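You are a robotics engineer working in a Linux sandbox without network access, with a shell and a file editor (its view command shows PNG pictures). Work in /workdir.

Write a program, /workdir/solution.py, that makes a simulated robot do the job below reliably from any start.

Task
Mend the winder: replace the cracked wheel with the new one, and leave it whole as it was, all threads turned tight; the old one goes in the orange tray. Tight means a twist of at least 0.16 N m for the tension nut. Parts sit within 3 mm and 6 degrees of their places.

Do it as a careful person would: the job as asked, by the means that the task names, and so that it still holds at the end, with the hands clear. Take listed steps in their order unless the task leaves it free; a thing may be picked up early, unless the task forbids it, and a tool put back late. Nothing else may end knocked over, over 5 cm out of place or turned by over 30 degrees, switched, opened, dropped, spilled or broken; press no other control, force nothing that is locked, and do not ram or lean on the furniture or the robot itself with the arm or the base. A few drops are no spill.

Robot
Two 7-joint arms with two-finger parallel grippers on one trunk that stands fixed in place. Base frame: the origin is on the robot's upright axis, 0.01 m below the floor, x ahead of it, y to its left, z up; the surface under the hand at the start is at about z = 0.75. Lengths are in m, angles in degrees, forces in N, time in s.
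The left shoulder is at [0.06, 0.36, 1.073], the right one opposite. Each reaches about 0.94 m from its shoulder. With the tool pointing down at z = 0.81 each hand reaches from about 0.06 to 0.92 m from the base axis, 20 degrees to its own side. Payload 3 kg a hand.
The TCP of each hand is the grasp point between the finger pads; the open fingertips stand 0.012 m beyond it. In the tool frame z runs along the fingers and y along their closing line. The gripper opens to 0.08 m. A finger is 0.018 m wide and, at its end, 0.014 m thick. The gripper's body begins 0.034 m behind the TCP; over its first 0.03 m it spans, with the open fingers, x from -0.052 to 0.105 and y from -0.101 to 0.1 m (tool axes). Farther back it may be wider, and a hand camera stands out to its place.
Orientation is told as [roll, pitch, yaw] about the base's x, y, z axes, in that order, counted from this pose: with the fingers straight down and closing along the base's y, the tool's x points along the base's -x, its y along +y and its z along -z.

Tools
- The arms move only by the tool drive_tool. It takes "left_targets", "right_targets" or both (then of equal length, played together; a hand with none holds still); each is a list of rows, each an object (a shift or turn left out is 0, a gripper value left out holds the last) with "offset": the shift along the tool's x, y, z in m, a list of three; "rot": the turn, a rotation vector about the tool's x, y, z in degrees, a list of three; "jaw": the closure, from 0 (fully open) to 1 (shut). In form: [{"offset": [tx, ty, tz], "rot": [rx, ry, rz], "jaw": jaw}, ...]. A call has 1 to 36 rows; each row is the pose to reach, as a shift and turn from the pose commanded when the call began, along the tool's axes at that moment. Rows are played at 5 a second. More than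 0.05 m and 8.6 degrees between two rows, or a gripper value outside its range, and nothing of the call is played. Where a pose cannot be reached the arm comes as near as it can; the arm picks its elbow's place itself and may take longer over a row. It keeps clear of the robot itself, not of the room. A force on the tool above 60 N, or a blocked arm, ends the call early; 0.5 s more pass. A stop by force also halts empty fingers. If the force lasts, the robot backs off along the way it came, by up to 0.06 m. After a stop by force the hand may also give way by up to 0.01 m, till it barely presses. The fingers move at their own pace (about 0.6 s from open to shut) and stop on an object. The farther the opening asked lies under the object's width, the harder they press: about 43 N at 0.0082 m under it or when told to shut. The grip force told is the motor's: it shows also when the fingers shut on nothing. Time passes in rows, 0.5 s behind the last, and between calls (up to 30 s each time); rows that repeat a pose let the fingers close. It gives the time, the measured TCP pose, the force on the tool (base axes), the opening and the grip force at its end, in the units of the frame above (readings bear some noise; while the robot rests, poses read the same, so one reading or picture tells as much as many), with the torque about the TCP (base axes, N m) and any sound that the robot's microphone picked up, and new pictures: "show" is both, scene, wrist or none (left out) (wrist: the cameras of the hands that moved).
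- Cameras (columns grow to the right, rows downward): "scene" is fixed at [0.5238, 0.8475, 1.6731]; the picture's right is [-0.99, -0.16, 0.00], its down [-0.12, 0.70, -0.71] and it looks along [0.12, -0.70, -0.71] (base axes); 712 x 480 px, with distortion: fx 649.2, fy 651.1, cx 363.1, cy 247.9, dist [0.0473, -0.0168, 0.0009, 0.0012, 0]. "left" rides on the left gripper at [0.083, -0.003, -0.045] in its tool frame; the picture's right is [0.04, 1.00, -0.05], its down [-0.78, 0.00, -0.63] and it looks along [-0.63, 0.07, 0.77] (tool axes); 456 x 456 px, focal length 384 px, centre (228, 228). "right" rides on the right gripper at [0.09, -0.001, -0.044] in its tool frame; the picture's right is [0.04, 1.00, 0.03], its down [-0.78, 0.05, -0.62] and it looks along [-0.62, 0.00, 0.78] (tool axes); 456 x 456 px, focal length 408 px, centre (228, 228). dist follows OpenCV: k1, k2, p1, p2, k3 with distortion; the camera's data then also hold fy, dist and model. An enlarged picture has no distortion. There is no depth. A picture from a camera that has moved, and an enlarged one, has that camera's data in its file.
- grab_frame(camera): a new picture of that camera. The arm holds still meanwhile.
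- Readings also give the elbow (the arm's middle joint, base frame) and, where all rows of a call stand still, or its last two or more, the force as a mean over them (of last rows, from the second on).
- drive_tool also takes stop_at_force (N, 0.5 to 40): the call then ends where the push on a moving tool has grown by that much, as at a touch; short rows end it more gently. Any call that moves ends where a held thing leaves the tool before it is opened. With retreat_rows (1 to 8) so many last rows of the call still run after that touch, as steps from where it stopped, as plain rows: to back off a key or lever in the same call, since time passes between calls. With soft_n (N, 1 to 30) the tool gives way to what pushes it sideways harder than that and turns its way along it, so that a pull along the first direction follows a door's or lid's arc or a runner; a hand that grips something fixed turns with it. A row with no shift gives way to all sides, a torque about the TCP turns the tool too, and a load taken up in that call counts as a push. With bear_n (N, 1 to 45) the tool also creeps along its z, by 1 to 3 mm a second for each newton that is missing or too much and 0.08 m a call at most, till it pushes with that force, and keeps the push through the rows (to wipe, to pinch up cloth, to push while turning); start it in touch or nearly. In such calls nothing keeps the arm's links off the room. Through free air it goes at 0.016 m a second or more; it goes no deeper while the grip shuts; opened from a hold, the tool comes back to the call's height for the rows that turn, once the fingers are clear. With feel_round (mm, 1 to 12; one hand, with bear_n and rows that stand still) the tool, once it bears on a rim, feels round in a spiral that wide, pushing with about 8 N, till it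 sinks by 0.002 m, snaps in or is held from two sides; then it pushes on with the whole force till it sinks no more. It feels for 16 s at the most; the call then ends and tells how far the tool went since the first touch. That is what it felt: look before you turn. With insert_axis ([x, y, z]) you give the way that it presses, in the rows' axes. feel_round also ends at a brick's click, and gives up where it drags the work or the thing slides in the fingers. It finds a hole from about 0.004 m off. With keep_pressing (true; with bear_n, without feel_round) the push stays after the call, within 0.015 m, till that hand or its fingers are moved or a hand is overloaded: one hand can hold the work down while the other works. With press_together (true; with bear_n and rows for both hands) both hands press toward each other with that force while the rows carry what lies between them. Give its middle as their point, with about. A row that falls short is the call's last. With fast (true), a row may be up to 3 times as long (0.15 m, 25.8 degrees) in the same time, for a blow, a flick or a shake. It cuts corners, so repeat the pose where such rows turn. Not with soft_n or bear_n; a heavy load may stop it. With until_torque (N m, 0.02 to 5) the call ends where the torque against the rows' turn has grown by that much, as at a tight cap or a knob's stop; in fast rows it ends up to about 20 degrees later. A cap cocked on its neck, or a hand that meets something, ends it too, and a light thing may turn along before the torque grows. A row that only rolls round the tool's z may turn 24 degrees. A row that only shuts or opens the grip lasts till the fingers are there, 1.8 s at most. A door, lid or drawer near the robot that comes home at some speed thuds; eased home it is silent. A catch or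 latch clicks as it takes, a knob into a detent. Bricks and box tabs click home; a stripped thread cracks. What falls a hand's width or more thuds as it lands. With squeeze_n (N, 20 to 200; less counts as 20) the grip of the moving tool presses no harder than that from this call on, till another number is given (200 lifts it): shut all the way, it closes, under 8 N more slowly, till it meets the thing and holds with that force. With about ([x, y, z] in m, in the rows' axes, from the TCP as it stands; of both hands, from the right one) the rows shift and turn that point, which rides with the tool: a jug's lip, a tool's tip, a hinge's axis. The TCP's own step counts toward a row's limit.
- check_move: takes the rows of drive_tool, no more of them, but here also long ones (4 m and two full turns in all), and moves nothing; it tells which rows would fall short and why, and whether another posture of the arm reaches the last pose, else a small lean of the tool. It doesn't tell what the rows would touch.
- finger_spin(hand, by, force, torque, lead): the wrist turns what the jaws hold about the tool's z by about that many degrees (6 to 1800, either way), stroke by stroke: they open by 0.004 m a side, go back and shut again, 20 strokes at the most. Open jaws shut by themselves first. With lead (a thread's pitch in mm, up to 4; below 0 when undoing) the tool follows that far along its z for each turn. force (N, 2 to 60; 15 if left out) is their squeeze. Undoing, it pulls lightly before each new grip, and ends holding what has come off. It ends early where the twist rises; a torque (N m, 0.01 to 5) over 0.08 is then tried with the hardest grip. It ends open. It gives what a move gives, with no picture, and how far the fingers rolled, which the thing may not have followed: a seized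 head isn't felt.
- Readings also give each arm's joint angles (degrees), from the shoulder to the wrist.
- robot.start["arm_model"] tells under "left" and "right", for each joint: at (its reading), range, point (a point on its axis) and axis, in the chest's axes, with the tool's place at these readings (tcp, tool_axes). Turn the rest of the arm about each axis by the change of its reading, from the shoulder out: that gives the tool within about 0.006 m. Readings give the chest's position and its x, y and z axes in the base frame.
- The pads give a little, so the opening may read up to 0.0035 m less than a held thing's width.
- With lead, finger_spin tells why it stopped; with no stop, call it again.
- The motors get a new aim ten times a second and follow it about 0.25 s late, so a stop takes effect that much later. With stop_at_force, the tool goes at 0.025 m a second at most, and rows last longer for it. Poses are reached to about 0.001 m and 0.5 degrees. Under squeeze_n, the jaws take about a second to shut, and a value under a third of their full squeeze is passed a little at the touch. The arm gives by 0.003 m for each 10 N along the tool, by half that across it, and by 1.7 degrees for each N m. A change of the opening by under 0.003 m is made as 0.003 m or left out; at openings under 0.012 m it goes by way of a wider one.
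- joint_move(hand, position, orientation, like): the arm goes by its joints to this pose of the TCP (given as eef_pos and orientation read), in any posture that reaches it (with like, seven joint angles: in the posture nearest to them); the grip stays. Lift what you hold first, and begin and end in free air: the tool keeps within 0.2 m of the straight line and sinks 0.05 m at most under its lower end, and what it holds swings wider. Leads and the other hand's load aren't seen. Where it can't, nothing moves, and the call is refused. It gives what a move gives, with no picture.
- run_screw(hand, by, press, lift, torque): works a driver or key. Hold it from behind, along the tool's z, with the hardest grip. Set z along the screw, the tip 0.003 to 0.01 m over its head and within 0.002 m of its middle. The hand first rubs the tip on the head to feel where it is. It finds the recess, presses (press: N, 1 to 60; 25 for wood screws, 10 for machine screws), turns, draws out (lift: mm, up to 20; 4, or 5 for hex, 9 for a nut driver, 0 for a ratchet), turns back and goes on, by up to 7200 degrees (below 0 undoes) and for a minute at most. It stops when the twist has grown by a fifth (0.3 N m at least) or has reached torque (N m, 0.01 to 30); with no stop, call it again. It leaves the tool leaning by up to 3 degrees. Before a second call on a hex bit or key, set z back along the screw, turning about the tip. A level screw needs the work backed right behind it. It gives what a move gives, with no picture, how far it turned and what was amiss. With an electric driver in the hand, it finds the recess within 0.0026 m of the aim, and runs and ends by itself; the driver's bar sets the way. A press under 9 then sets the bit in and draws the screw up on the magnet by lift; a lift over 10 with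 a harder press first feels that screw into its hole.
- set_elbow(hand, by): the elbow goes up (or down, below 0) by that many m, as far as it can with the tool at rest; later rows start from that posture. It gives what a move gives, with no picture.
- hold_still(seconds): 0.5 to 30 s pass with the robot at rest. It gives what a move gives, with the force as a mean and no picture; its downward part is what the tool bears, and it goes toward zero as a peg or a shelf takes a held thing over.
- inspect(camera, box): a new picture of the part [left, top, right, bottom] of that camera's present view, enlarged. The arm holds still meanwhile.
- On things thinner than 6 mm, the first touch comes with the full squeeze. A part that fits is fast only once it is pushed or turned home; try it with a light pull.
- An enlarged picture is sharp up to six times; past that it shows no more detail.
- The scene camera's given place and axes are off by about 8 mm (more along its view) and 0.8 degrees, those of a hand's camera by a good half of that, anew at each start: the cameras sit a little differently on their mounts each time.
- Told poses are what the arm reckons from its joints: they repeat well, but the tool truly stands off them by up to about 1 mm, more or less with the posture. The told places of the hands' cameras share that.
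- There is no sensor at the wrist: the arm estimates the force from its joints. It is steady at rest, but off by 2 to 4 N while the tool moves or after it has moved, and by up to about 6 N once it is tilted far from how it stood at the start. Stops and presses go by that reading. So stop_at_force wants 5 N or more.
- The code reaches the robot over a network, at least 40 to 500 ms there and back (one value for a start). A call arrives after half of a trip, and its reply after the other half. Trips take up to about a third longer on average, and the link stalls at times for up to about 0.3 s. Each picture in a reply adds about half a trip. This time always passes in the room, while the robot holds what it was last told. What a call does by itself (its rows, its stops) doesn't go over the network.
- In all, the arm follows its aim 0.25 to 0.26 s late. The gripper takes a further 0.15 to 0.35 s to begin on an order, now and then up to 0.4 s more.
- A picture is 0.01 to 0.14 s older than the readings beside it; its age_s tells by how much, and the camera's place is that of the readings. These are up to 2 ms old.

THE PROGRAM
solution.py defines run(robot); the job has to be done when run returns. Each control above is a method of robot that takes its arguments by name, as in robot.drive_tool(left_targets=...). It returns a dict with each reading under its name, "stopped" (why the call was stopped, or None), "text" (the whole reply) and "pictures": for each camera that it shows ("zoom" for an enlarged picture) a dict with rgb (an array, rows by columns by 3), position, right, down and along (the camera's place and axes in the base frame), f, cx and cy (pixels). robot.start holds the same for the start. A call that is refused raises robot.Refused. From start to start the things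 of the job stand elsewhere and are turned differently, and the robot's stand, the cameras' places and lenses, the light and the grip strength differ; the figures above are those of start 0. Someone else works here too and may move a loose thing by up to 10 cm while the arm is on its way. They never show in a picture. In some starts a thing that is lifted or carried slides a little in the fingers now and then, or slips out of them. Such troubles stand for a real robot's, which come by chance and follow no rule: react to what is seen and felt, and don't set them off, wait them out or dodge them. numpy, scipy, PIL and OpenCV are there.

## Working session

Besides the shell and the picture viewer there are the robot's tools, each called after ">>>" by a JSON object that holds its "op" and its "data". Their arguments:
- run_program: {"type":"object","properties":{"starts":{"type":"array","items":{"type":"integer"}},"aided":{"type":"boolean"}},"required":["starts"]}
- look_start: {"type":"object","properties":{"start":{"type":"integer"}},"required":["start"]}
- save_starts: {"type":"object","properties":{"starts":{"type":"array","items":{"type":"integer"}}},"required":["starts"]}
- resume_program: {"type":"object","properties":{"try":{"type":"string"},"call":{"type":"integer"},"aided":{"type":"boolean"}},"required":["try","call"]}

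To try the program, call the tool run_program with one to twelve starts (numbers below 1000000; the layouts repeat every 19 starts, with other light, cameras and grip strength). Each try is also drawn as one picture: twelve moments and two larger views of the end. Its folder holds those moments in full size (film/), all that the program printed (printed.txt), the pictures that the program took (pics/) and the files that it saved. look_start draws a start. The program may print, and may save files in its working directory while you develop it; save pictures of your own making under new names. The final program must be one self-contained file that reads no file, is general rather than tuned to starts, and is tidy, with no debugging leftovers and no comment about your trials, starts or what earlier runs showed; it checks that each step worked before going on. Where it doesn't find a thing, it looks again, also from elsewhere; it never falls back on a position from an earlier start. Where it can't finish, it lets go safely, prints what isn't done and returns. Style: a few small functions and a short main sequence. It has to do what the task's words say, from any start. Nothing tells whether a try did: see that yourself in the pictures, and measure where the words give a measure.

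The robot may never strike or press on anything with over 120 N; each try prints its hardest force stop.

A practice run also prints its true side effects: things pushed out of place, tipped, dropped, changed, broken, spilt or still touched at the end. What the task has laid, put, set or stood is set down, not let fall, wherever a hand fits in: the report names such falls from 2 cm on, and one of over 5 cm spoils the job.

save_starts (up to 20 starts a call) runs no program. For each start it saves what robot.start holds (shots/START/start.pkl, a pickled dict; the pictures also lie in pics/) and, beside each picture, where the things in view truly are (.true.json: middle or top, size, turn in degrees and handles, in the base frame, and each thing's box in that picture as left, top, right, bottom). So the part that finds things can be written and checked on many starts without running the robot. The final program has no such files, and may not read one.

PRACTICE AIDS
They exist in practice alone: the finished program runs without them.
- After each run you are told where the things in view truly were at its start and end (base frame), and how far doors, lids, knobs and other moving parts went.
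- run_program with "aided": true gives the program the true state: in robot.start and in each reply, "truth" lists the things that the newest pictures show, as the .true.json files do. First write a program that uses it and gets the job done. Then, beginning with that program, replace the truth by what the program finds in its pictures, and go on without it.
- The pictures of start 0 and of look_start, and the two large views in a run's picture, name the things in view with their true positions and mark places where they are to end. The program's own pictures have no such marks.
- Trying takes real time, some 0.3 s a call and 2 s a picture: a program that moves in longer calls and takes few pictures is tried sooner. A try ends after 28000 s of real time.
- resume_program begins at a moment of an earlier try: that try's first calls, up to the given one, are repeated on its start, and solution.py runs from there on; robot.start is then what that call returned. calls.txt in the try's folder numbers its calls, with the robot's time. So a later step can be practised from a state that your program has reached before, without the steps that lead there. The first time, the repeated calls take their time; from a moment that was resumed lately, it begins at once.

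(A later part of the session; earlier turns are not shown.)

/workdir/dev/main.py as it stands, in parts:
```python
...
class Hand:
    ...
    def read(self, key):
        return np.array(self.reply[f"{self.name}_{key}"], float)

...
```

```bash
cd /workdir && cmp dev/main.py dev/main_051.py && cp dev/main.py solution.py && cmp solution.py dev/main_051.py && echo same && wc -l solution.py && python -c "import ast;ast.parse(open('solution.py').read())" && grep -n -i "truth\|open(\|imwrite\|pickle\|start [0-9]\|trial\|debug" solution.py; sed -n 1,400p solution.py
```

```text
same
1199 solution.py
"""Mend the bobbin winder: swap its cracked wheel for the new one.

The nut, spring and disc come off the spindle and wait on free table, the cracked wheel goes
into the tray, and the stack is rebuilt on the new wheel. Things are found with the hand
cameras; heights and seats are checked by touch. Lengths are in m and angles in degrees.
"""
from collections import namedtuple
from dataclasses import dataclass

import cv2
import numpy as np
from scipy import ndimage
from scipy.optimize import least_squares
from scipy.signal import fftconvolve
from scipy.spatial.transform import Rotation

UP = np.array([0.0, 0.0, 1.0])
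ROUGH_TABLE = 0.745     # only serves the first pictures, until the table is touched
FINGERTIP = 0.0123      # beyond the TCP
GIVE = 0.0003           # of the arm, for each newton along the tool
HOVER = 0.145           # the TCP travels this high over the table
PARTING = 0.005         # the hand rises this far to see that a part stays behind
AMPLE = 0.015           # clearance or spare reach beyond which more is no better
LEAN_BACK, LEAN_AHEAD = 45, -15     # the hand's pitch; beyond these it meets the table
PITCHES = (0, LEAN_AHEAD, 15, 25, 35)
RIGHTING = ((0, 0), (45, 0), (90, 0), (0, LEAN_BACK), (0, LEAN_AHEAD))   # turns and pitches
RESTING_POSTURE = [0, -40, 0, 147, 0, 72, 0]
STROKE = 270            # of the wrist on the nut
PRESS = 15              # N on the nut, which keeps the winder from turning along
TIGHT = 0.16            # N m
TORQUE_NOISE = 0.24     # N m; a single reading is off by less than this
PLAY = 0.003            # a part may sit this far off its place

# The winder at nominal size; heights count from the table.
DECK, SPINDLE_TIP = 0.045, 0.100
FELT_RADIUS, PLATE_RADIUS, FELT_TO_PLATE = 0.0162, 0.0175, 0.1386
SPINDLE_OFFSET = (-0.0059, -0.0012)     # from midway between these two, across and along
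TRAY_FLOOR, TRAY_RIM = 0.004, 0.025
THREAD = 0.001

Circle = namedtuple("Circle", "place radius score colour plain")
Box = namedtuple("Box", "place yaw size")
Grip = namedtuple("Grip", "margin yaw pitch")
Parts = namedtuple("Parts", "nut spring disc old_wheel new_wheel")


@dataclass
class Part:
    name: str
    colour: str
    radius: float
    height: float
    seat: float                 # of its underside on the spindle
    hold: float                 # of the TCP over its underside
    place: np.ndarray = None    # middle of its underside; None on the spindle
    tumbled: bool = False       # the spring may be lying on its side
    inverted: bool = False      # the nut lies upside down


def make_parts(scale):
    """The parts at the winder's measured size."""
    rows = [("tension nut", "dark", 0.014, 0.015, 0.090, 0.013),
            ("tension spring", "dark", 0.00825, 0.018, 0.072, 0.015),
            ("pressure disc", "light", 0.016, 0.008, 0.064, 0.012),
            ("cracked wheel", "yellow", 0.019, 0.013, 0.051, 0.0185),
            ("new wheel", "light", 0.019, 0.013, 0.051, 0.0185)]
    return Parts(*(Part(name, colour, radius * scale, height * scale, seat * scale,
                        max(hold * scale, FINGERTIP + 0.0015))
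                   for name, colour, radius, height, seat, hold in rows))


class Failed(Exception):
    """A step that could not be done."""


class Slipped(Exception):
    """The part in the hand is gone."""


# ---------------------------------------------------------------- geometry

def heading(yaw):
    angle = np.radians(yaw)
    return np.stack([np.cos(angle), np.sin(angle), 0 * angle], -1)


def level_axes(yaw):
    return heading([yaw, yaw + 90])


def bearing(vector):
    return np.degrees(np.arctan2(vector[1], vector[0]))


def at_height(point, z):
    return np.array([point[0], point[1], z])


def apart(a, b):
    """Level distance between points."""
    return np.linalg.norm((a - b)[..., :2], axis=-1)


def grid(xs, ys, z):
    return np.stack(np.meshgrid(xs, ys, [z], indexing="ij"), -1)[:, :, 0]


def outside(box, points):
    """Level distance of points from a box's outline, negative within it."""
    local = (points - box.place) @ level_axes(box.yaw).T
    return (abs(local) - box.size / 2).max(-1)


def tool_axes(angles):
    """The tool's axes as columns, for [roll, pitch, yaw]."""
    return Rotation.from_euler("xyz", angles, degrees=True).as_matrix() * [-1, 1, -1]


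# ---------------------------------------------------------------- seeing

class View:
    """A hand camera's picture, and where it was taken from."""

    def __init__(self, picture, tool, camera_error):
        self.rgb = np.float32(picture["rgb"])
        self.eye = np.array(picture["position"]) + tool @ camera_error
        self.off_fingers = tool @ [1, 0, 1.2]
        self.axes = np.array([picture["right"], picture["down"], picture["along"]])
        self.focal, self.middle = picture["f"], np.array([picture["cx"], picture["cy"]]) - 0.5

    def colours(self, points):
        """The colours at a 2-D array of points, and which of them are in the picture."""
        local = (points - self.eye) @ self.axes.T
        pixels = np.float32(self.middle + self.focal * local[..., :2] / local[..., 2:].clip(0.01))
        seen = ((pixels >= 0) & (pixels <= len(self.rgb) - 1)).all(-1)
        seen &= (points - self.eye) @ self.off_fingers > 0
        return cv2.remap(self.rgb, pixels, None, cv2.INTER_LINEAR, None, cv2.BORDER_REPLICATE), seen

    def rings(self, middle, radii, angles=range(0, 360, 5)):
        """The colours along level arcs round a point, one row for each radius."""
        return self.colours(middle + np.multiply.outer(radii, heading(angles)))[0]

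    def plan(self, z):
        """The level z as seen from straight above: points, their spacing, colours, in view."""
        drop = self.eye[2] - z
        steps = np.linspace(-1, 1, 400) * (0.07 + 0.65 * drop)
        points = self.eye - self.axes[2] * drop / self.axes[2, 2] + grid(steps, steps, 0)
        return (points, steps[1] - steps[0], *self.colours(points))


def edges(rgb):
    """Squared gradients as complex numbers, so that both senses of an edge count alike."""
    dx, dy = (ndimage.gaussian_filter(np.sqrt(rgb), (1, 1, 0), order)
              for order in ((1, 0, 0), (0, 1, 0)))
    return ((dx + 1j * dy) ** 2).mean(-1)


def measure_circle(view, place, radius, score, wall):
    """Fit a roughly known circle to its rim and tell how its face looks. With a wall of some
    height under it, the wall's foot serves as the rim on the camera's side."""
    rays, radii = heading(np.arange(0, 360, 5)), radius + np.linspace(-0.0025, 0.0025, 49)
    hubs = place - np.outer(rays @ (view.eye - place) > radius, wall * UP)
    rim = np.sqrt(view.colours(hubs[:, None] + rays[:, None] * radii[:, None])[0])
    step = np.linalg.norm(ndimage.gaussian_filter1d(rim, 4, axis=1, order=1), axis=2)
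    dx, dy, radius = least_squares(lambda x: ((rays + UP) @ x - radii[step.argmax(1)]) / 0.0002,
                                   [0, 0, radius], loss="cauchy", x_scale=0.001).x
    place = place + [dx, dy, 0]
    rings = view.rings(place, radius * np.array([0.45, 0.6, 0.75, 1.5]))
    red, green, blue = np.median(rings[:3], (0, 1))
    colour = ("red" if red > 1.7 * green else "yellow" if red > 1.5 * blue + 15 else
              "dark" if green < 0.8 * np.percentile(rings[3].max(-1), 75) else "light")
    return Circle(place, radius, score, colour, np.mean(abs(rings[:3, :, 1] - green) < 0.1 * green))


def find_circles(view, z, radius, slack, wall=0):
    """Level circles at height z, within the share `slack` of that radius."""
    points, cell, rgb, seen = view.plan(z)
    field = edges(rgb)
    field *= seen / (abs(field) + 0.005)
    half = int(1.3 * radius / cell) + 1
    offsets = np.arange(-half, half + 1)[:, None] + 1j * np.arange(-half, half + 1)
    radii, scores = radius * np.arange(1 - slack, 1.01 + slack, 0.03), []
    for ring in np.exp(-(abs(offsets) - radii[:, None, None] / cell) ** 2):
        kernel = ring * np.exp(-2j * np.angle(offsets)) / ring.sum()
        scores.append(fftconvolve(field, kernel, "same").real)
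    best, which = np.max(scores, 0), np.argmax(scores, 0)
    peaks = (best == ndimage.maximum_filter(best, half)) & (best > 0.55)
    return [measure_circle(view, *peak, wall)
            for peak in zip(points[peaks], radii[which[peaks]], best[peaks])]


def find_patches(mask, seen, cell, least, most):
    """The connected patches of a plan's mask that have such an area and are wholly in view."""
    labels, _ = ndimage.label(mask & seen)
    areas = np.bincount(labels.ravel()) * cell ** 2
    patches = [labels == k for k in np.flatnonzero((areas > least) & (areas < most)) if k]
    return [patch for patch in patches if seen[ndimage.binary_dilation(patch)].all()]


def surround(patch, cell):
    filled = ndimage.binary_fill_holes(patch)
    return ndimage.binary_dilation(filled, iterations=int(0.008 / cell)) & ~filled


def find_winder(view, table, scale=1.03, slack=0.17):
    """The winder, known by the red felt and the black plate on either side of its spindle."""
    circles = find_circles(view, table + DECK * scale, 0.0168 * scale, slack + 0.04)
    found = []
    for felt in (c for c in circles if c.colour == "red"):
        for plate in (c for c in circles if c.colour == "dark"):
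            size = apart(felt.place, plate.place) / FELT_TO_PLATE
            sizes = np.array([felt.radius / FELT_RADIUS, plate.radius / PLATE_RADIUS])
            if abs(size / scale - 1) < slack and np.allclose(sizes, size, rtol=0.08):
                yaw = bearing(felt.place - plate.place) - 90
                axis = (felt.place + plate.place) / 2 + SPINDLE_OFFSET @ level_axes(yaw) * size
                found.append(Box(axis, yaw, size * np.array([0.09, 0.19])))
    return found


def find_tray(view, table):
    """The tray: an orange rectangle about as large as a palm."""
    points, cell, rgb, seen = view.plan(table + TRAY_RIM / 2)
    tint = rgb[..., 0] / rgb[..., 1].clip(1)
    orange = (tint > 1.5) & (rgb[..., 0] > 0.4 * np.median(rgb[seen]))
    found = []
    for patch in find_patches(orange, seen, cell, 0.002, 0.025):
        outline = cv2.convexHull(np.float32(points[patch][:, :2]))
        middle, size, yaw = cv2.minAreaRect(outline)
        if (0.075 < min(size) and max(size) < 0.17
                and cv2.contourArea(outline) > 0.85 * np.prod(size)
                and np.median(tint[patch]) > 1.25 * np.median(tint[surround(patch, cell)])):
            place = at_height(middle, table + TRAY_FLOOR)
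            slant = level_axes(yaw) @ (place - view.eye) / (view.eye[2] - table)
            found.append(Box(place, yaw, size - TRAY_RIM * abs(slant)))
    return found


def coil_axis(view, middle):
    """The bearing of a lying spring's axis, along which its coils show as the clearest stripes."""
    yaws, steps = np.arange(0, 180, 5), np.linspace(-0.006, 0.006, 49)
    window = grid(steps, 0.6 * steps, 0)[..., :2]
    profiles = [view.colours(middle + window @ level_axes(yaw))[0] for yaw in yaws]
    stripes = ndimage.gaussian_filter1d(np.sqrt(profiles).mean((2, 3)), 2, order=2)
    return yaws[stripes.std(1).argmax()]


def find_spring(view, part, support):
    """The spring: a dark patch of its size."""
    points, cell, rgb, seen = view.plan(support + part.height / 2)
    grey = rgb.max(-1)
    dark = grey < 0.55 * ndimage.grey_closing(grey, int(0.045 / cell))
    dark = ndimage.binary_fill_holes(ndimage.grey_closing(dark, int(0.003 / cell) + 1))
    found = []
    for patch in find_patches(dark, seen, cell, 0.00012, 0.0007):
        middle, size, _ = cv2.minAreaRect(np.float32(points[patch][:, :2]))
        if (1.6 * part.radius < min(size) < 2.8 * part.radius and max(size) < 5 * part.radius
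                and patch.sum() * cell ** 2 > 0.6 * np.prod(size)
                and np.percentile(grey[patch], 30) < 0.45 * np.median(grey[surround(patch, cell)])):
            axis = coil_axis(view, at_height(middle, support + part.radius))
            found.append(Box(at_height(middle, support + part.height), axis, size))
    return found


def find_nut(view, nut, support):
    """The nut: an even, dark face round a black hole, which tells its middle best."""
    steps, found = np.linspace(-0.009, 0.009, 73), []
    for circle in find_circles(view, support + nut.height, nut.radius, 0.06, nut.height):
        points = circle.place + grid(steps, steps, 0)
        grey = ndimage.gaussian_filter(view.colours(points)[0].mean(-1), 2)
        black = ndimage.binary_opening(grey < 0.4 * np.median(grey), iterations=8)
        if circle.colour == "dark" and 0.8 < circle.radius / nut.radius < 1.1 and black.any():
            middle = points[black].mean(0)
            rings = view.rings(middle, nut.radius * np.array([0.1, 0.42, 0.78]))
            hole, inner, outer = np.median(rings.max(-1), 1)
            if hole < 0.25 * inner and outer < 1.4 * inner and circle.score > 0.68:
                found.append(circle._replace(place=middle))
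    return found


def find_part(view, part, support):
    """The part's top, supposing that it rests at the height `support`."""
    if part.colour == "dark":
        return (find_nut if part.name == "tension nut" else find_spring)(view, part, support)
    return [c for c in find_circles(view, support + part.height, part.radius, 0.06)
            if c.score > 0.68 and abs(c.radius / part.radius - 1) < 0.085
            and c.colour == part.colour and (c.colour != "light" or c.plain > 0.8)]


def find_blank(view, cells):
    """Which cells of a grid are neither dark nor near an edge, and which are in view."""
    rgb, seen = view.colours(cells)
    detail = np.linalg.norm(ndimage.gaussian_laplace(np.sqrt(rgb), 1.2, axes=(0, 1)), axis=2)
    marks, _ = ndimage.label(detail > max(0.1, 3.5 * np.median(detail[seen])), np.ones((3, 3)))
    marked = (marks > 0) & (np.bincount(marks.ravel())[marks] > 12)
    return ~marked & (rgb.mean(-1) > 0.35 * np.percentile(view.rgb, 90)), seen


def still_there(view, part):
    """Whether the part's dark middle is in its place; this shows even in the hand's shadow."""
    top = part.place + UP * part.height
    grey = view.rings(top, [0.001, 0.002, 0.004, 0.007, 2 * part.radius]).max(-1)
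    return np.percentile(grey[:-1], 10) < 0.65 * np.percentile(grey[-1], 75)


def hub_is_up(view, nut, top):
    """Whether the nut lies upside down: the wall of its hub then shows as a dark arc."""
    near_side = bearing(view.eye - top) + np.arange(-50, 51, 5)
    grey = view.rings(top, nut.radius * np.linspace(0.4, 0.85, 19), near_side).mean((1, 2))
    return any(grey[k] < 0.8 * min(grey[:k].max(), grey[k:].max()) for k in range(1, len(grey)))


def carried_to(low, high, point):
    """Where a point would be if it had moved with the camera between two views."""
    return high.eye + (point - low.eye) @ low.axes.T @ high.axes


def stays_behind(low, high, point, radius):
    """Whether what lies round the point kept its place while the camera rose between two views."""
    carried, radii = carried_to(low, high, point), np.linspace(0.002, radius, 21)
    if_left, if_carried = (np.std(high.rings(place, radii) - low.rings(point, radii))
                           for place in (point, carried))
    return carried[2] > point[2] + 0.002 and if_left < if_carried


def clings(low, high, part):
    """Whether the part's edges rose with the camera; shadows are too soft to count."""
    radii = np.linspace(0, part.radius + 0.005, 41)
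    near_side = bearing(low.eye - part.place) + np.arange(-70, 71, 2)
    arcs = [low.rings(part.place, radii, near_side),
            high.rings(carried_to(low, high, part.place), radii, near_side)]
    detail = ndimage.gaussian_filter(np.sqrt(arcs), (0, 1, 2, 0), order=(0, 2, 0, 0))
    return np.corrcoef(detail.reshape(2, -1))[0, 1] > 0.65


def side_shift(view, point, radius):
    """How far to the side of the point a dark, upright cylinder of this radius stands."""
    across, shifts = heading(bearing(point - view.eye) + 90), np.linspace(-0.005, 0.005, 101)
    contrast = 0
    for side in (-1, 1):
        for beyond in (-0.0005, 0.0005):
            line = point + np.outer(shifts + side * (radius + beyond), across)
            strip = line + np.linspace(-0.002, 0.002, 9)[:, None, None] * UP
            contrast += beyond * np.sqrt(view.colours(strip)[0]).mean((0, 2))
    return shifts[ndimage.gaussian_filter1d(contrast, 3).argmax()]


# ---------------------------------------------------------------- the hands

class Hand:
    """One arm with its gripper and camera."""

    def __init__(self, robot, name):
        self.robot, self.name, self.reply = robot, name, robot.start
        self.side = 1 if name == "left" else -1
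        self.shoulder = np.array([0.06, 0.36 * self.side, 1.073])
        self.rest = np.array([0.385, 0.48 * self.side, 1.12])
        self.camera_error = np.zeros(3)     # in tool axes
        self.load, self.lean = None, 0      # what is held, and at which pitch it was gripped

    def read(self, key):
        return np.array(self.reply[f"{self.name}_{key}"], float)

    @property
    def tcp(self):
        return self.read("eef_pos")

    @property
    def angles(self):
        """Roll, pitch and yaw, the yaw counted on through the wrist's whole travel."""
        roll, pitch, yaw = self.read("orientation")
        wrist = bearing(self.tcp - self.shoulder) + self.side * self.read("joint angles")[6]
        return np.array([roll, pitch, yaw + 360 * round((wrist - yaw) / 360)])

    @property
    def turn(self):
        return self.angles[2] - self.middle_yaw(self.tcp)

    def middle_yaw(self, point):
        """The yaw at this point from which the wrist can turn 150 degrees either way."""
        return bearing(point - self.shoulder) - 45 * self.side

    def spare_reach(self, point, along=-UP):
        """How much farther the arm could stretch, with the fingers pointing this way."""
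        arm = point - self.shoulder
        radial = np.linalg.norm(np.cross(arm, along), axis=-1)
        return 0.71 - np.hypot(np.sum(arm * along, -1) - 0.207, radial - 0.088)

    def holds(self, part):
        widths = [2 * part.radius, part.height] if part.tumbled else [2 * part.radius]
        return self.read("finger_force") > 5 and min(abs(self.read("width") - widths)) < 0.004

    def drive(self, rows, **options):
        """Play rows; returns why they were stopped, or None."""
        self.reply = self.robot.drive_tool(**{f"{self.name}_targets": rows}, **options)
        stopped = self.reply["stopped"]
        if self.load and ("left the tool" in (stopped or "") or not self.holds(self.load)):
            self.load = None
            raise Slipped
        return "out of reach" if "out of reach" in self.reply["text"] else stopped
```

```bash
cd /workdir && sed -n 400,820p solution.py
```

```text
    def jaws(self, width, squeeze=30):
        self.load, self.lean = None, 0
        self.drive([{"jaw": float(max(1 - width / 0.08, 0))}], squeeze_n=squeeze)

    def open_for(self, part, gap=0.014):
        """Open this much wider than the part, or than whatever else the jaws press on."""
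        pressed = self.read("width") if self.read("finger_force") > 5 else 0
        self.jaws(max(2 * part.radius, pressed) + gap)

    def grip(self, part, squeeze=30):
        """Shut the jaws; tells whether they met something as wide as the part."""
        self.jaws(0, squeeze)
        self.load = part if self.holds(part) else None
        return self.load is part

    def move(self, point, yaw=None, pitch=0, roll=0, step=0.04, **options):
        """Go straight to a pose, by `step` a row; returns why it was stopped, or None."""
        start, axes = self.angles, tool_axes(self.angles)
        turn = np.array([roll, pitch, start[2] if yaw is None else yaw]) - start
        shift = (point - self.tcp) @ axes
        count = int(max(np.linalg.norm(shift) / step, np.linalg.norm(turn) / 8)) + 1
        rows = [{"offset": (shift * share).tolist(),
                 "rot": Rotation.from_matrix(axes.T @ tool_axes(start + turn * share))
                                .as_rotvec(degrees=True).tolist()}
                for share in np.minimum(np.arange(1, count + 2) / count, 1)]
        stopped = self.drive(rows[:36], **options)
        if stopped or count <= 36:
            return stopped
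        return self.move(point, yaw, pitch, roll, step, **options)

    def feel(self, point, pitch=0, step=0.0015):
        """Go slowly toward a point; tells whether something is in the way. The force reading is
        noisy, so a touch only counts when it comes twice at the same place."""
        touch = np.inf
        for _ in range(5):
            if not self.move(point, pitch=pitch, step=step, stop_at_force=6):
                return False
            if np.linalg.norm(self.tcp - touch) < 0.001:
                break
            touch = self.tcp
        return True

    def touch(self, point, depth):
        """The height of what the fingertips meet down to `depth` under this point, or None."""
        self.jaws(0.014)
        self.move(point + 0.05 * UP, step=0.02)
        return self.tcp[2] - FINGERTIP if self.feel(point + UP * (FINGERTIP - depth)) else None

    def travel(self, point, yaw, pitch=0):
        """Move through free air, as near to the point as the arm reaches. An arm that has wound
        itself up goes by way of its resting posture."""
        spare = self.spare_reach(point, tool_axes([0, pitch, yaw])[:, 2])
        point = point + heading(bearing(point - self.shoulder)) * min(spare + 0.003, 0)
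        middle = self.middle_yaw(point)
        yaw = middle + np.clip((yaw - middle + 180) % 360 - 180, -150, 150)
        stopped = self.move(point, yaw, pitch)
        if "at its end" in self.reply["text"]:
            self.reply = self.robot.joint_move(hand=self.name, position=self.rest.tolist(),
                                               orientation=[0, 0, 0], like=RESTING_POSTURE)
            stopped = self.move(point, yaw, pitch)
        if stopped and (np.linalg.norm(self.tcp - point) > 0.02 or abs(self.angles[2] - yaw) > 5):
            raise Failed(f"the {self.name} arm is held up: {stopped}")

    def twist(self, turn, step=23, **options):
        """Roll the wrist to this turn from its middle; a falling turn screws down."""
        angle = self.turn - turn
        rows = [{"rot": [0, 0, float(roll)]}
                for roll in np.linspace(0, angle, int(abs(angle) / step) + 2)[1:]]
        stopped = self.drive(rows[:36], **options)
        return stopped if stopped or len(rows) <= 36 else self.twist(turn, step, **options)

    def press(self):
        """Bear down on what is held; the push lasts until the hand moves or opens."""
        self.drive([{}] * 3, bear_n=PRESS)

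    def look(self):
        picture = self.robot.grab_frame(camera=self.name)["pictures"][self.name]
        return View(picture, tool_axes(self.angles), self.camera_error)


def hand_clearance(obstacles, tcp, axes, opening):
    """How far fingers, body and camera keep from the obstacles, for each set of tool axes."""
    near = obstacles[apart(obstacles, tcp) < 0.22] - tcp
    x, y, z = np.moveaxis(near @ axes, -1, 0)
    blocks = [(-0.010, 0.010, opening / 2 + 0.017, FINGERTIP),
              (-0.045, 0.035, 0.101, -0.034),
              (0, 0.110, 0.025, -0.030)]
    gaps = [np.max([x0 - x, x - x1, abs(y) - half_width, z - front], 0)
            for x0, x1, half_width, front in blocks]
    return np.min(gaps, (0, 2), initial=1)


def best_grip(hand, part, place, obstacles, poses=((0, 0),), axis=None):
    """The yaw at this place with the most room and reach for all the poses (turn, pitch).
    A lying part is best taken along its axis."""
    tcp, above = place + UP * part.hold, obstacles[obstacles[:, 2] > place[2] + 0.002]
    middle = hand.middle_yaw(place)
    if axis is None:
        yaws = middle + np.arange(-150, 151 - max(poses)[0], 15)
        dislike = 1e-5 * abs(yaws - bearing(place - hand.shoulder))
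    else:
        yaws = middle + np.arange((axis - middle) % 15 - 150, 151, 15)
        dislike = 0.01 * (abs(np.sin(np.radians(yaws - axis))) > 0.1)
    margins = np.full(len(yaws), AMPLE)
    for turn, pitch in poses:
        axes = tool_axes([(0, pitch, yaw + turn) for yaw in yaws])
        margins = np.min([margins, hand.spare_reach(tcp, axes[:, :, 2]),
                          hand_clearance(above, tcp, axes, 2 * part.radius + 0.012)], 0)
    best = np.argmax(margins - dislike)
    return Grip(margins[best], yaws[best], poses[0][1])


# ---------------------------------------------------------------- the bench

class Bench:
    """What is known of the table and the things on it, and the ways to look at them."""

    def __init__(self, robot):
        self.hands = [Hand(robot, "left"), Hand(robot, "right")]
        self.table, self.scale = ROUGH_TABLE, 1.0
        self.main = self.winder = self.tray = self.nut_top = None
        self.parts = []
        self.cells = self.room = self.clutter = None

    def other(self, hand):
        return self.hands[hand is self.hands[0]]

    def rise(self, hand):
        """Lift the hand to where it can travel, and set it upright."""
        if hand.tcp[2] < self.table + HOVER - 0.01:
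            hand.move(at_height(hand.tcp, self.table + HOVER), pitch=hand.angles[1], step=0.025)
        if abs(hand.angles[1]) > 4:
            hand.travel(hand.tcp, hand.angles[2])

    def withdraw(self, hand):
        if apart(hand.tcp, hand.rest) > 0.01:
            self.rise(hand)
            hand.travel(hand.rest, 0)

    def hover(self, hand, point, yaw, pitch=0, height=HOVER):
        """Bring a hand over a point, with the other one out of the way."""
        self.withdraw(self.other(hand))
        self.rise(hand)
        hand.travel(at_height(point, self.table + height), yaw)
        if pitch:
            hand.travel(at_height(point, self.table + height), yaw, pitch)

    def survey(self, height=0.375, hands=None):
        """Views of all the table within reach."""
        for hand in hands or self.hands:
            for x, ys in ((0.385, (0.4, 0.2, 0.0)), (0.58, (0.0, 0.2, 0.4))):
                for y in ys:
                    self.hover(hand, (x, y * hand.side), 0, height=height)
                    yield hand.look()

    def views_of(self, hand, point):
        """The present view, then views from round the point, then of the whole table."""
        yield hand.look()
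        yaw = hand.angles[2]
        for turn, height in ((0, 0.26), (90, 0.22), (-90, 0.22), (180, 0.26)):
            self.hover(hand, point, yaw + turn, height=height)
            yield hand.look()
        yield from self.survey(0.32, [hand, self.other(hand)])

    def search(self, hand, name, find, point):
        """What `find` sees nearest to the point where the thing was last."""
        for view in self.views_of(hand, point):
            found = find(view)
            if found:
                return min(found, key=lambda thing: apart(thing.place, point))
        raise Failed(f"the {name} is not to be seen within reach")

    def see_part(self, view, part):
        """Sightings of a loose part on the table, in the tray or on the winder's deck."""
        return [top for level in (0, TRAY_FLOOR, DECK * self.scale)
                for top in find_part(view, part, self.table + level)
                if self.level_at(top.place) == level]

    def see_winder(self, view):
        return find_winder(view, self.table, self.scale, 0.05)

    def see_tray(self, view):
        return find_tray(view, self.table)

    def level_at(self, point):
        if outside(self.winder, point) < 0:
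            return DECK * self.scale
        return TRAY_FLOOR if outside(self.tray, point) < 0 else 0

    def spindle_yaw(self):
        """The hand works along the winder, with its camera on the robot's side."""
        return (self.winder.yaw + 90) % 180 - 90

    def spindle(self, height):
        return at_height(self.winder.place, self.table + height)

    def sight_winder(self):
        """Look at the winder until it is where it was last seen."""
        for _ in range(6):
            last, yaw = self.winder.place, self.spindle_yaw()
            self.hover(self.main, last - 0.03 * heading(yaw), yaw, height=0.205)
            self.winder = self.search(self.main, "winder", self.see_winder, last)
            if apart(self.winder.place, last) < 0.002:
                return
        raise Failed("the winder does not stand still")

    def sight_tray(self, hand):
        """Look at the tray until it is where it was last seen."""
        for _ in range(6):
            last = self.tray.place
            yaw = bearing(last - hand.shoulder)
            self.hover(hand, last - 0.04 * heading(yaw), yaw, height=0.18)
            self.tray = self.search(hand, "tray", self.see_tray, last)
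            if apart(self.tray.place, last) < 0.005:
                return
        raise Failed("the tray does not stand still")

    def map_table(self, views, new_wheel):
        """Find the bare table; whatever else is behind it is taken to rise as a leaflet does."""
        cell = 0.002
        cells = grid(np.arange(0.3, 1.05, cell), np.arange(-0.75, 0.75, cell), self.table)
        nearest, plain = np.full(cells.shape[:2], np.inf), np.zeros(cells.shape[:2], bool)
        for view in views:
            blank, seen = find_blank(view, cells)
            use = seen & (apart(cells, view.eye) < nearest)
            nearest[use], plain[use] = apart(cells, view.eye)[use], blank[use]
        room = ndimage.distance_transform_edt(plain) * cell
        fields, _ = ndimage.label(room > 0.014)
        level = (fields > 0) & (np.bincount(fields.ravel())[fields] * cell ** 2 > 0.012)
        known = ((outside(self.winder, cells) < 0.035) | (outside(self.tray, cells) < 0.035)
                 | (apart(cells, new_wheel) < 0.045))
        contact = np.bincount(fields[level & known], minlength=fields.max() + 1)
        bare = contact[fields] > 0.25 * contact.max()
        unknown = ~level & ~ndimage.binary_erosion(known, iterations=7)
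        depth = ndimage.distance_transform_edt(unknown) * cell - 0.014
        raised = (depth > 0) & (depth < 0.1) & np.maximum.accumulate(bare, 0)
        self.cells, self.room = cells[::4, ::4], (room * bare)[::4, ::4]
        self.clutter = (cells + UP * (0.01 + 1.4 * depth[..., None]))[::4, ::4][raised[::4, ::4]]

    def obstacles(self, but):
        """Points on top of everything that stands on the table, but for one part."""
        winder, scale, circle = self.winder, self.scale, heading(np.arange(0, 360, 30))
        points = [self.clutter,
                  self.cells[outside(winder, self.cells) < 0.003] + UP * DECK * scale,
                  self.cells[abs(outside(self.tray, self.cells)) < 0.004] + UP * TRAY_RIM]
        for side, top in ((-0.5, 0.075), (0, SPINDLE_TIP), (0.5, 0.095)):
            foot = self.spindle(0) + side * FELT_TO_PLATE * scale * heading(winder.yaw + 90)
            points += [foot + 0.007 * circle + UP * z * scale for z in np.linspace(0.06, top, 4)]
        for part in self.parts:
            if part is not but:
                foot = self.spindle(part.seat) if part.place is None else part.place
                points.append(foot + part.radius * circle + UP * part.height)
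        return np.vstack(points)

    def free_spot(self, part, hand, poses, taker):
        """Bare table near the winder where `hand` can take these poses and `taker` the part."""
        room = np.min([self.room, outside(self.winder, self.cells), outside(self.tray, self.cells)]
                      + [apart(self.cells, other.place) - other.radius for other in self.parts
                         if other is not part and other.place is not None], 0)
        usable = ((room > part.radius + 0.005) & (taker.spare_reach(self.cells) > 0)
                  & (hand.spare_reach(self.cells) > -0.004 * abs(poses[0][1])))
        spots, obstacles = self.cells[usable], self.obstacles(part)
        appeal = room[usable].clip(max=0.06) - 0.06 * apart(spots, self.winder.place)
        best = (-np.inf, None, None)
        for k in np.argsort(-appeal)[::1 + len(spots) // 400]:
            if appeal[k] + 3 * AMPLE < best[0] + 0.003:
                break
            grip = best_grip(hand, part, spots[k], obstacles, poses)
            margin = min(grip.margin, best_grip(taker, part, spots[k], obstacles).margin)
            if margin > -0.003 and appeal[k] + 3 * margin > best[0]:
                best = (appeal[k] + 3 * margin, spots[k], grip)
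        if best[1] is None:
            raise Failed(f"there is no room to set down the {part.name}")
        return best[1:]


# ---------------------------------------------------------------- getting to know the bench

def triangulate(bench, hand, find, point, yaw, height):
    """Look at one thing from several sides and solve for its place and for the level part of the
    camera's mounting error. Returns them with the sightings, or None if these disagree."""
    rows, values, sightings = [0.05 * np.eye(2, 5, 3)], [np.zeros(2)], []
    for turn, back in ((45, 0.03), (0, 0.08), (0, 0.01), (-45, 0.03), (-135, 0.03), (-180, 0.02)):
        facing = yaw + turn * hand.side
        bench.hover(hand, point - back * heading(facing), facing, height=height)
        view = hand.look()
        for thing in [t for t in find(view) if apart(t.place, point) < 0.04][:1]:
            point = thing.place
            ray = (point - view.eye) / np.linalg.norm(point - view.eye)
            across = np.eye(3) - np.outer(ray, ray)
            rows.append(across @ np.hstack([np.eye(3), -tool_axes(hand.angles)[:, :2]]))
            values.append(across @ view.eye)
            sightings.append((thing, view.eye))
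    rows, values = np.vstack(rows), np.hstack(values)
    solution = np.linalg.lstsq(rows, values, rcond=None)[0]
    if len(sightings) >= 4 and abs(rows @ solution - values).max() < 0.002:
        return solution[:3], solution[3:], sightings


def nearest_sighting(bench, views, name, find):
    """What `find` sees from closest by; the table is looked over again if it sees nothing."""
    for height in (None, 0.44, 0.32):
        views += bench.survey(height) if height else []
        found = [(apart(thing.place, view.eye), thing) for view in views for thing in find(view)]
        if found:
            return min(found, key=lambda pair: pair[0])[1]
    raise Failed(f"the {name} is not to be seen")


def chart(bench, views):
    """Enter the tray, the new wheel and the bare table, at the height and size known so far."""
    bench.parts = make_parts(bench.scale)
    wheel = bench.parts.new_wheel
    bench.tray = nearest_sighting(bench, views, "tray", bench.see_tray)
    top = nearest_sighting(bench, views, wheel.name,
                           lambda view: find_part(view, wheel, bench.table))
    wheel.place = at_height(top.place, bench.table)
    bench.map_table(views, wheel.place)


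def choose_hand(bench):
    """The hand that reaches the winder and the most bare table beside it."""
    roomy = bench.cells[(bench.room > 0.04) & (apart(bench.cells, bench.winder.place) < 0.3)]
    return max(bench.hands, key=lambda hand: (min(hand.spare_reach(bench.winder.place), 0.02),
                                              np.sum(hand.spare_reach(roomy) > 0.02)))


def touch_table(bench):
    hand = bench.main
    spot, grip = bench.free_spot(bench.parts.nut, hand, [(0, 0)], hand)
    bench.hover(hand, spot, grip.yaw)
    height = hand.touch(spot, 0.04)
    if height is None:
        raise Failed("the table is not felt where it is seen")
    return height


def touch_nut(bench):
    """The height of the nut's top on the spindle."""
    nut = bench.parts.nut
    for _ in range(3):
        bench.sight_winder()
        height = bench.main.touch(bench.spindle(nut.seat + nut.height), 0.008)
        if height is not None:
            return height
    raise Failed("the nut is not felt where it is seen")


def explore(bench):
    """Find the things, choose the working hand, and measure its camera, table and winder."""
    def any_winder(view):
        return find_winder(view, bench.table)

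    for _ in range(3):
        views = list(bench.survey())
        bench.winder = nearest_sighting(bench, views, "winder", any_winder)
        bench.scale = bench.winder.size[1] / 0.19
        chart(bench, views)
        bench.main = choose_hand(bench)
        solved = triangulate(bench, bench.main, any_winder, bench.winder.place,
                             bench.spindle_yaw(), 0.205)
        if solved:
            break
    else:
        raise Failed("the views of the winder do not agree")
    axis, level_error, sightings = solved
    bench.scale = np.median([box.size[1] / 0.19 * (eye[2] - axis[2]) / (eye[2] - box.place[2])
                             for box, eye in sightings])
    bench.table = touch_table(bench)
    bench.main.camera_error = np.append(level_error, axis[2] - bench.table - DECK * bench.scale)
    bench.winder = bench.winder._replace(place=axis)
    bench.sight_winder()
    chart(bench, views)
    bench.nut_top = touch_nut(bench)


# ---------------------------------------------------------------- taking parts

def comes_off(bench, hand):
    """Pull lightly on the held nut: does it follow, and does the winder stay behind?"""
    start = hand.tcp
    for _ in range(10):
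        hand.move(hand.tcp + UP * GIVE * max(hand.read("force")[2] + 5, 2.5))
        rise, pull = hand.tcp[2] - start[2], -hand.read("force")[2]
        if rise > 0.001:
            break
        if pull > (3 if rise < 0.0003 else 5):
            return False
    low = hand.look()
    hand.move(hand.tcp + 0.004 * UP)
    if stays_behind(low, hand.look(), bench.spindle(bench.parts.disc.seat), 0.022):
        return True
    hand.feel(start)
    return False


def regrip(bench, hand, nut, height, turn):
    """Let go of the nut, wind the wrist to `turn` and grip again; returns the unloaded torque."""
    hand.open_for(nut, 0.01)
    hand.twist(turn)
    idle = hand.read("moment")[2]
    hand.move(bench.spindle(height + nut.hold))
    idle += hand.read("moment")[2]
    if not hand.grip(nut):
        raise Slipped
    return idle / 2


def unscrew(bench, hand, nut):
    """Turn the gripped nut off stroke by stroke. The first turn presses the winder down,
    which would otherwise turn along."""
    hand.grip(nut, squeeze=200)
    hand.press()
    hand.twist(hand.turn + 40, step=4)
    for stroke in range(24):
        height = nut.seat + min(stroke * THREAD * STROKE / 360, nut.height / 2)
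        regrip(bench, hand, nut, height, -STROKE / 2)
        hand.twist(STROKE / 2)
        if comes_off(bench, hand):
            return
```

```bash
cd /workdir && sed -n 820,1200p solution.py
```

```text
            return
    raise Failed("the nut does not come off")


def lift_off_spindle(bench, hand, part):
    if hand.feel(at_height(hand.tcp, bench.table + HOVER), step=0.004):
        raise Failed(f"the {part.name} sticks on the spindle")


def take_off(bench, part):
    """Take a part off the spindle; returns the hand, or None if the part isn't there."""
    hand = bench.main
    bench.sight_winder()
    hand.open_for(part)
    bench.hover(hand, bench.winder.place, bench.spindle_yaw())
    hand.feel(bench.spindle(part.seat + part.hold), step=0.003)
    if not hand.grip(part):
        hand.open_for(part)
        part.place = bench.spindle(0)
        return None
    if part is bench.parts.nut and not comes_off(bench, hand):
        unscrew(bench, hand, part)
    lift_off_spindle(bench, hand, part)
    return hand


def choose_grip(bench, part, place, taker):
    """The hand and grip for a loose part: `taker` held upright, unless room or reach forbid it."""
    def merit(choice):
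        hand, grip = choice
        ease = 0.011 * (hand is taker) - 0.012 * bool(grip.pitch)
        return min(grip.margin, 4 * grip.margin) + ease

    obstacles = bench.obstacles(part)
    return max(((hand, best_grip(hand, part, place, obstacles, [(0, pitch)]))
                for pitch in PITCHES for hand in bench.hands), key=merit)


def calibrate(bench, hand, part):
    """Measure the second hand's camera on a part whose height is known."""
    top = part.place + UP * part.height
    solved = triangulate(bench, hand, lambda view: find_part(view, part, part.place[2]),
                         top, bearing(top - hand.shoulder), HOVER + 0.02)
    if solved:
        place, level_error, _ = solved
        hand.camera_error = np.append(level_error, place[2] - top[2])


def pick_up(bench, part, taker):
    """One try at a loose part; returns the hand that holds it, or None."""
    def within_reach(view):
        return [top for top in bench.see_part(view, part)
                if choose_grip(bench, part, top.place - UP * part.height, taker)[1].margin > -AMPLE]

    expected = part.place
    hand, grip = choose_grip(bench, part, expected, taker)
    bench.hover(hand, expected, grip.yaw)
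    hand.open_for(part, 0.012)
    top = bench.search(hand, part.name, within_reach, expected)
    part.place = top.place - UP * part.height
    if apart(part.place, expected) > 0.01:
        return None
    if not hand.camera_error.any():
        calibrate(bench, hand, part)
        return None
    if part.tumbled:
        grip = best_grip(hand, part, part.place, bench.obstacles(part), [(0, grip.pitch)], top.yaw)
    bench.hover(hand, top.place, grip.yaw)
    part.inverted = part is bench.parts.nut and hub_is_up(hand.look(), part, top.place)
    hand.move(top.place + 0.06 * UP, grip.yaw, grip.pitch, step=0.02)
    if not still_there(hand.look(), part):
        return None
    tcp = part.place + UP * part.hold
    hand.feel(tcp, grip.pitch, step=0.003)
    if hand.tcp[2] > tcp[2] + 0.003 or not hand.grip(part):
        hand.open_for(part, 0.012)
        return None
    hand.lean = grip.pitch
    bench.rise(hand)
    return hand


# ---------------------------------------------------------------- placing parts

def release(hand, part, pitch):
    """Let go and rise a little. A part that clings to a finger is gripped and released again."""
    rest = hand.tcp
    for again in range(4):
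        if again:
            hand.feel(rest, pitch)
            hand.grip(part)
        hand.open_for(part, 0.008)
        low = hand.look()
        hand.move(rest + PARTING * UP, pitch=pitch)
        if not clings(low, hand.look(), part):
            return
    print(f"The {part.name} may still cling to a finger.")


def set_down(bench, hand, part, place, grip):
    """Lower the part until it rests, and let go; tells whether it rested where it should."""
    tcp = place + UP * part.hold
    bench.hover(hand, place, grip.yaw, grip.pitch)
    hand.move(tcp + 0.03 * UP, grip.yaw, grip.pitch, step=0.02)
    hand.feel(tcp - 0.01 * UP, grip.pitch)
    if hand.tcp[2] > tcp[2] + 0.007:
        return False
    part.place = place
    release(hand, part, grip.pitch)
    return True


def lay_flat(bench, hand, part):
    """Let go of a part that stands on its rim, and stroke over it so that it topples."""
    part.place = at_height(hand.tcp, bench.table)
    over = part.place + UP * (FINGERTIP + max(2 * part.radius - 0.004, part.height + 0.004))
    ahead = heading(hand.angles[2])
    hand.open_for(part)
    hand.feel(over - 0.03 * ahead, step=0.003)
    hand.jaws(0)
    hand.feel(over + 0.01 * ahead)


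def park(bench, hand, part, taker=None):
    """Set the part on bare table, from where `taker` can pick it up. If it touches down too high
    at every spot, it has tilted in the fingers."""
    for _ in range(3):
        spot, grip = bench.free_spot(part, hand, [(0, hand.lean)], taker or hand)
        if set_down(bench, hand, part, spot, grip):
            break
        bench.room = np.minimum(bench.room, apart(bench.cells, spot))
    else:
        lay_flat(bench, hand, part)
    return True


def stand_up(bench, hand, spring):
    """Tell by a second grip across the first whether the spring lies on its side. If it does,
    take it by its waist with the hand leaning one way and set it down leaning the other."""
    spot, grip = bench.free_spot(spring, hand, RIGHTING, hand)
    waist = hand.read("width")
    if not set_down(bench, hand, spring, spot, grip):
        return
    hand.open_for(spring, 0.02)
    hand.twist(hand.turn + 90)
    hand.feel(hand.tcp - PARTING * UP)
    if not hand.grip(spring):
        raise Slipped
    across = hand.read("width")
    spring.tumbled = abs(across - waist) > 0.001 or across > 2 * spring.radius + 0.001
    hand.open_for(spring, 0.012)
    if spring.tumbled and across > waist:
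        hand.feel(spot + 0.04 * UP, step=0.005)
        hand.move(spot + 0.04 * UP, grip.yaw, LEAN_BACK)
        hand.feel(spot + 0.017 * UP, LEAN_BACK)
        if not hand.grip(spring):
            raise Slipped
        set_down(bench, hand, spring, spot, grip._replace(pitch=LEAN_AHEAD))


def turn_over(bench, hand, part):
    """Pass the part to the other hand, which takes it from underneath and sets it down."""
    def post(one, gap):
        return np.array([max(bench.winder.place[0] - 0.05, 0.5),
                         one.side * (part.hold - part.height / 2 + gap), bench.table + 0.3])

    def face(one, gap, **options):
        if one.move(post(one, gap), 0, 45 * one.side, -90 * one.side, **options):
            raise Failed(f"the {part.name} cannot be passed from hand to hand")

    other = bench.other(hand)
    other.open_for(part)
    for one in (hand, other):
        one.travel(post(one, 0.16), 0)
    face(hand, 0)
    face(other, 0.06)
    face(other, 0, step=0.003, stop_at_force=9)
    if not other.grip(part):
        raise Slipped
    hand.open_for(part)
    face(hand, 0.16, step=0.02)
    park(bench, other, part, hand)


def lay_in_tray(bench, hand, part):
    bench.sight_tray(hand)
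    place = bench.tray.place
    grip = best_grip(hand, part, place, bench.obstacles(part))
    if hand.spare_reach(place) < -0.003 or not set_down(bench, hand, part, place, grip):
        return False
    bench.rise(hand)
    return any(outside(bench.tray, top.place) < -part.radius
               for top in find_part(hand.look(), part, place[2]))


def slide_down(bench, hand, part, spirals):
    """Lower the held part to its seat, feeling round for the spindle if need be, and let go."""
    bench.sight_winder()
    seat = bench.spindle(part.seat + part.hold)
    bench.hover(hand, seat, bench.spindle_yaw())
    hand.feel(seat - 0.008 * UP)
    for width in spirals:
        if hand.tcp[2] > seat[2] + 0.005:
            hand.drive([{}] * 3, bear_n=5, feel_round=width)
            hand.move(hand.tcp + 0.001 * UP)
            hand.feel(at_height(hand.tcp, seat[2] - 0.008))
    if hand.tcp[2] > seat[2] + 0.005 or apart(hand.tcp, seat) > 0.008:
        lift_off_spindle(bench, hand, part)
        return False
    hand.open_for(part)
    part.place = None
    return True


def fit(bench, hand, part):
    return slide_down(bench, hand, part, spirals=(4, 5))


def fit_spring(bench, hand, spring):
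    """Seat the spring; two grips across each other centre it on the much thinner spindle."""
    if not slide_down(bench, hand, spring, spirals=()):
        spring.tumbled = True
        return False
    for yaw in (bench.spindle_yaw() - 90 * hand.side, bench.spindle_yaw()):
        hand.move(bench.spindle(spring.seat + spring.hold), yaw)
        if not hand.grip(spring):
            raise Slipped
        hand.open_for(spring)
    return True


def start_thread(bench, hand, nut):
    """Turn the nut on the spindle's tip until it withstands a light pull. In case it sits off
    the middle of the fingers, it is also tried a little to either side."""
    for shift in (0, -0.002, 0.002):
        bench.sight_winder()
        yaw = max(bench.spindle_yaw(), hand.middle_yaw(bench.winder.place))
        seat = bench.spindle(nut.seat + nut.hold) + shift * heading(yaw)
        bench.hover(hand, seat, yaw)
        hand.feel(seat)
        run_down(hand)
        if not comes_off(bench, hand):
            nut.place = None
            return True
        lift_off_spindle(bench, hand, nut)
    return False


def run_down(hand):
    """One stroke down the thread; tells whether it met resistance."""
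    hand.press()
    return bool(hand.twist(-STROKE / 2, step=5, until_torque=1.75 * TIGHT))


def tighten(hand, nut, idle):
    """Turn the nut on by small steps, reading the torque at rest; tells whether it came tight."""
    hand.grip(nut, squeeze=200)
    hand.press()
    torques = [0] * 16
    for step in range(50):
        hand.twist(hand.turn - 1.5)
        torques.append(hand.read("moment")[2] - idle)
        if any(np.mean(torques[-n:]) > TIGHT + TORQUE_NOISE / np.sqrt(n) for n in (1, 4, 16)):
            return True
        if step > 11 and np.mean(torques[-6:]) < 0.4 * TIGHT:
            break
    return False


def screw_on(bench, hand, nut):
    """Run the nut down until it binds, tighten it, and feel whether it is as low as it was."""
    if not start_thread(bench, hand, nut):
        return False
    idle, bound = [], False
    for _ in range(30):
        idle.append(regrip(bench, hand, nut, nut.seat + 0.002, STROKE / 2))
        if bound and tighten(hand, nut, np.mean(idle)):
            break
        bound = run_down(hand)
    else:
        raise Failed("the nut does not come tight")
    hand.open_for(nut)
    return touch_nut(bench) < bench.nut_top + PLAY / 2


def spring_is_centred(bench):
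    """Compare the spring with the nut from two sides: it is loose until the nut is down."""
    hand, nut, spring, shifts = bench.main, bench.parts.nut, bench.parts.spring, []
    bench.rise(hand)
    hand.open_for(nut, 0.016)
    for yaw in (bench.spindle_yaw(), bench.spindle_yaw() - 90 * hand.side):
        bench.hover(hand, bench.winder.place - 0.04 * heading(yaw), yaw)
        view = hand.look()
        shifts.append(side_shift(view, bench.spindle(spring.seat + 0.004), spring.radius)
                      - side_shift(view, bench.spindle(nut.seat + 0.011), nut.radius))
    return np.hypot(*shifts) < 0.8 * PLAY


# ---------------------------------------------------------------- the job

MENDING = [("take off the nut", "nut", park),
           ("take off the spring", "spring", park),
           ("take off the disc", "disc", park),
           ("put the cracked wheel in the tray", "old_wheel", lay_in_tray),
           ("fit the new wheel", "new_wheel", fit),
           ("refit the disc", "disc", fit),
           ("refit the spring", "spring", fit_spring),
           ("screw the nut tight", "nut", screw_on)]
CENTRING = [("take off the nut again", "nut", park),
            ("centre the spring", "spring", fit_spring),
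            ("screw the nut tight again", "nut", screw_on)]


def note_slip(bench, part):
    """Free the working hand, and note where the search for the lost part is to begin."""
    print(f"The {part.name} slipped and is fetched again.")
    hand = min(bench.hands, key=lambda hand: hand.tcp[2])
    hand.open_for(part, 0.012)
    on_spindle = apart(hand.tcp, bench.winder.place) < 0.06
    part.place = None if on_spindle else at_height(hand.tcp, bench.table)
    part.tumbled = part is bench.parts.spring


def bring(bench, part, deliver):
    """Take a part from wherever it is and deliver it. It goes by way of the table if it has to
    change hands or grip, and is looked for and fetched again if it slips."""
    misses = 0
    for _ in range(24):
        taker = bench.main
        if deliver is lay_in_tray and taker.spare_reach(bench.tray.place) < 0:
            taker = max(bench.hands, key=lambda hand: hand.spare_reach(bench.tray.place))
        try:
            hand = take_off(bench, part) if part.place is None else pick_up(bench, part, taker)
            if hand is taker and not hand.lean:
                if part.tumbled:
                    stand_up(bench, hand, part)
                elif part.inverted:
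                    turn_over(bench, hand, part)
                elif deliver(bench, hand, part):
                    return
                else:
                    misses += 1
            if hand and hand.load:
                park(bench, hand, part, taker)
        except Slipped:
            note_slip(bench, part)
        if misses > 3:
            break
    raise Failed(f"the {part.name} could not be brought to its place")


def let_go(bench):
    """Set down whatever is still held and take both hands away."""
    for hand in sorted(bench.hands, key=lambda hand: hand.tcp[2]):
        if hand.load and hand.tcp[2] > bench.table + HOVER - 0.01:
            park(bench, hand, hand.load)
        hand.jaws(hand.read("width") + 0.01)
        bench.withdraw(hand)


def run(robot):
    bench, steps = Bench(robot), list(MENDING)
    try:
        explore(bench)
        for _ in range(3):
            while steps:
                _, name, deliver = steps[0]
                bring(bench, getattr(bench.parts, name), deliver)
                steps.pop(0)
            if spring_is_centred(bench):
                break
            steps = list(CENTRING)
        else:
            raise Failed("the spring does not stay centred")
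    except (Failed, robot.Refused) as trouble:
        print(f"Stopped: {trouble}. Not done: {', '.join(step[0] for step in steps)}.")
    try:
        let_go(bench)
    except (Failed, Slipped, robot.Refused) as trouble:
        print(f"The hands could not be cleared: {trouble}")
```

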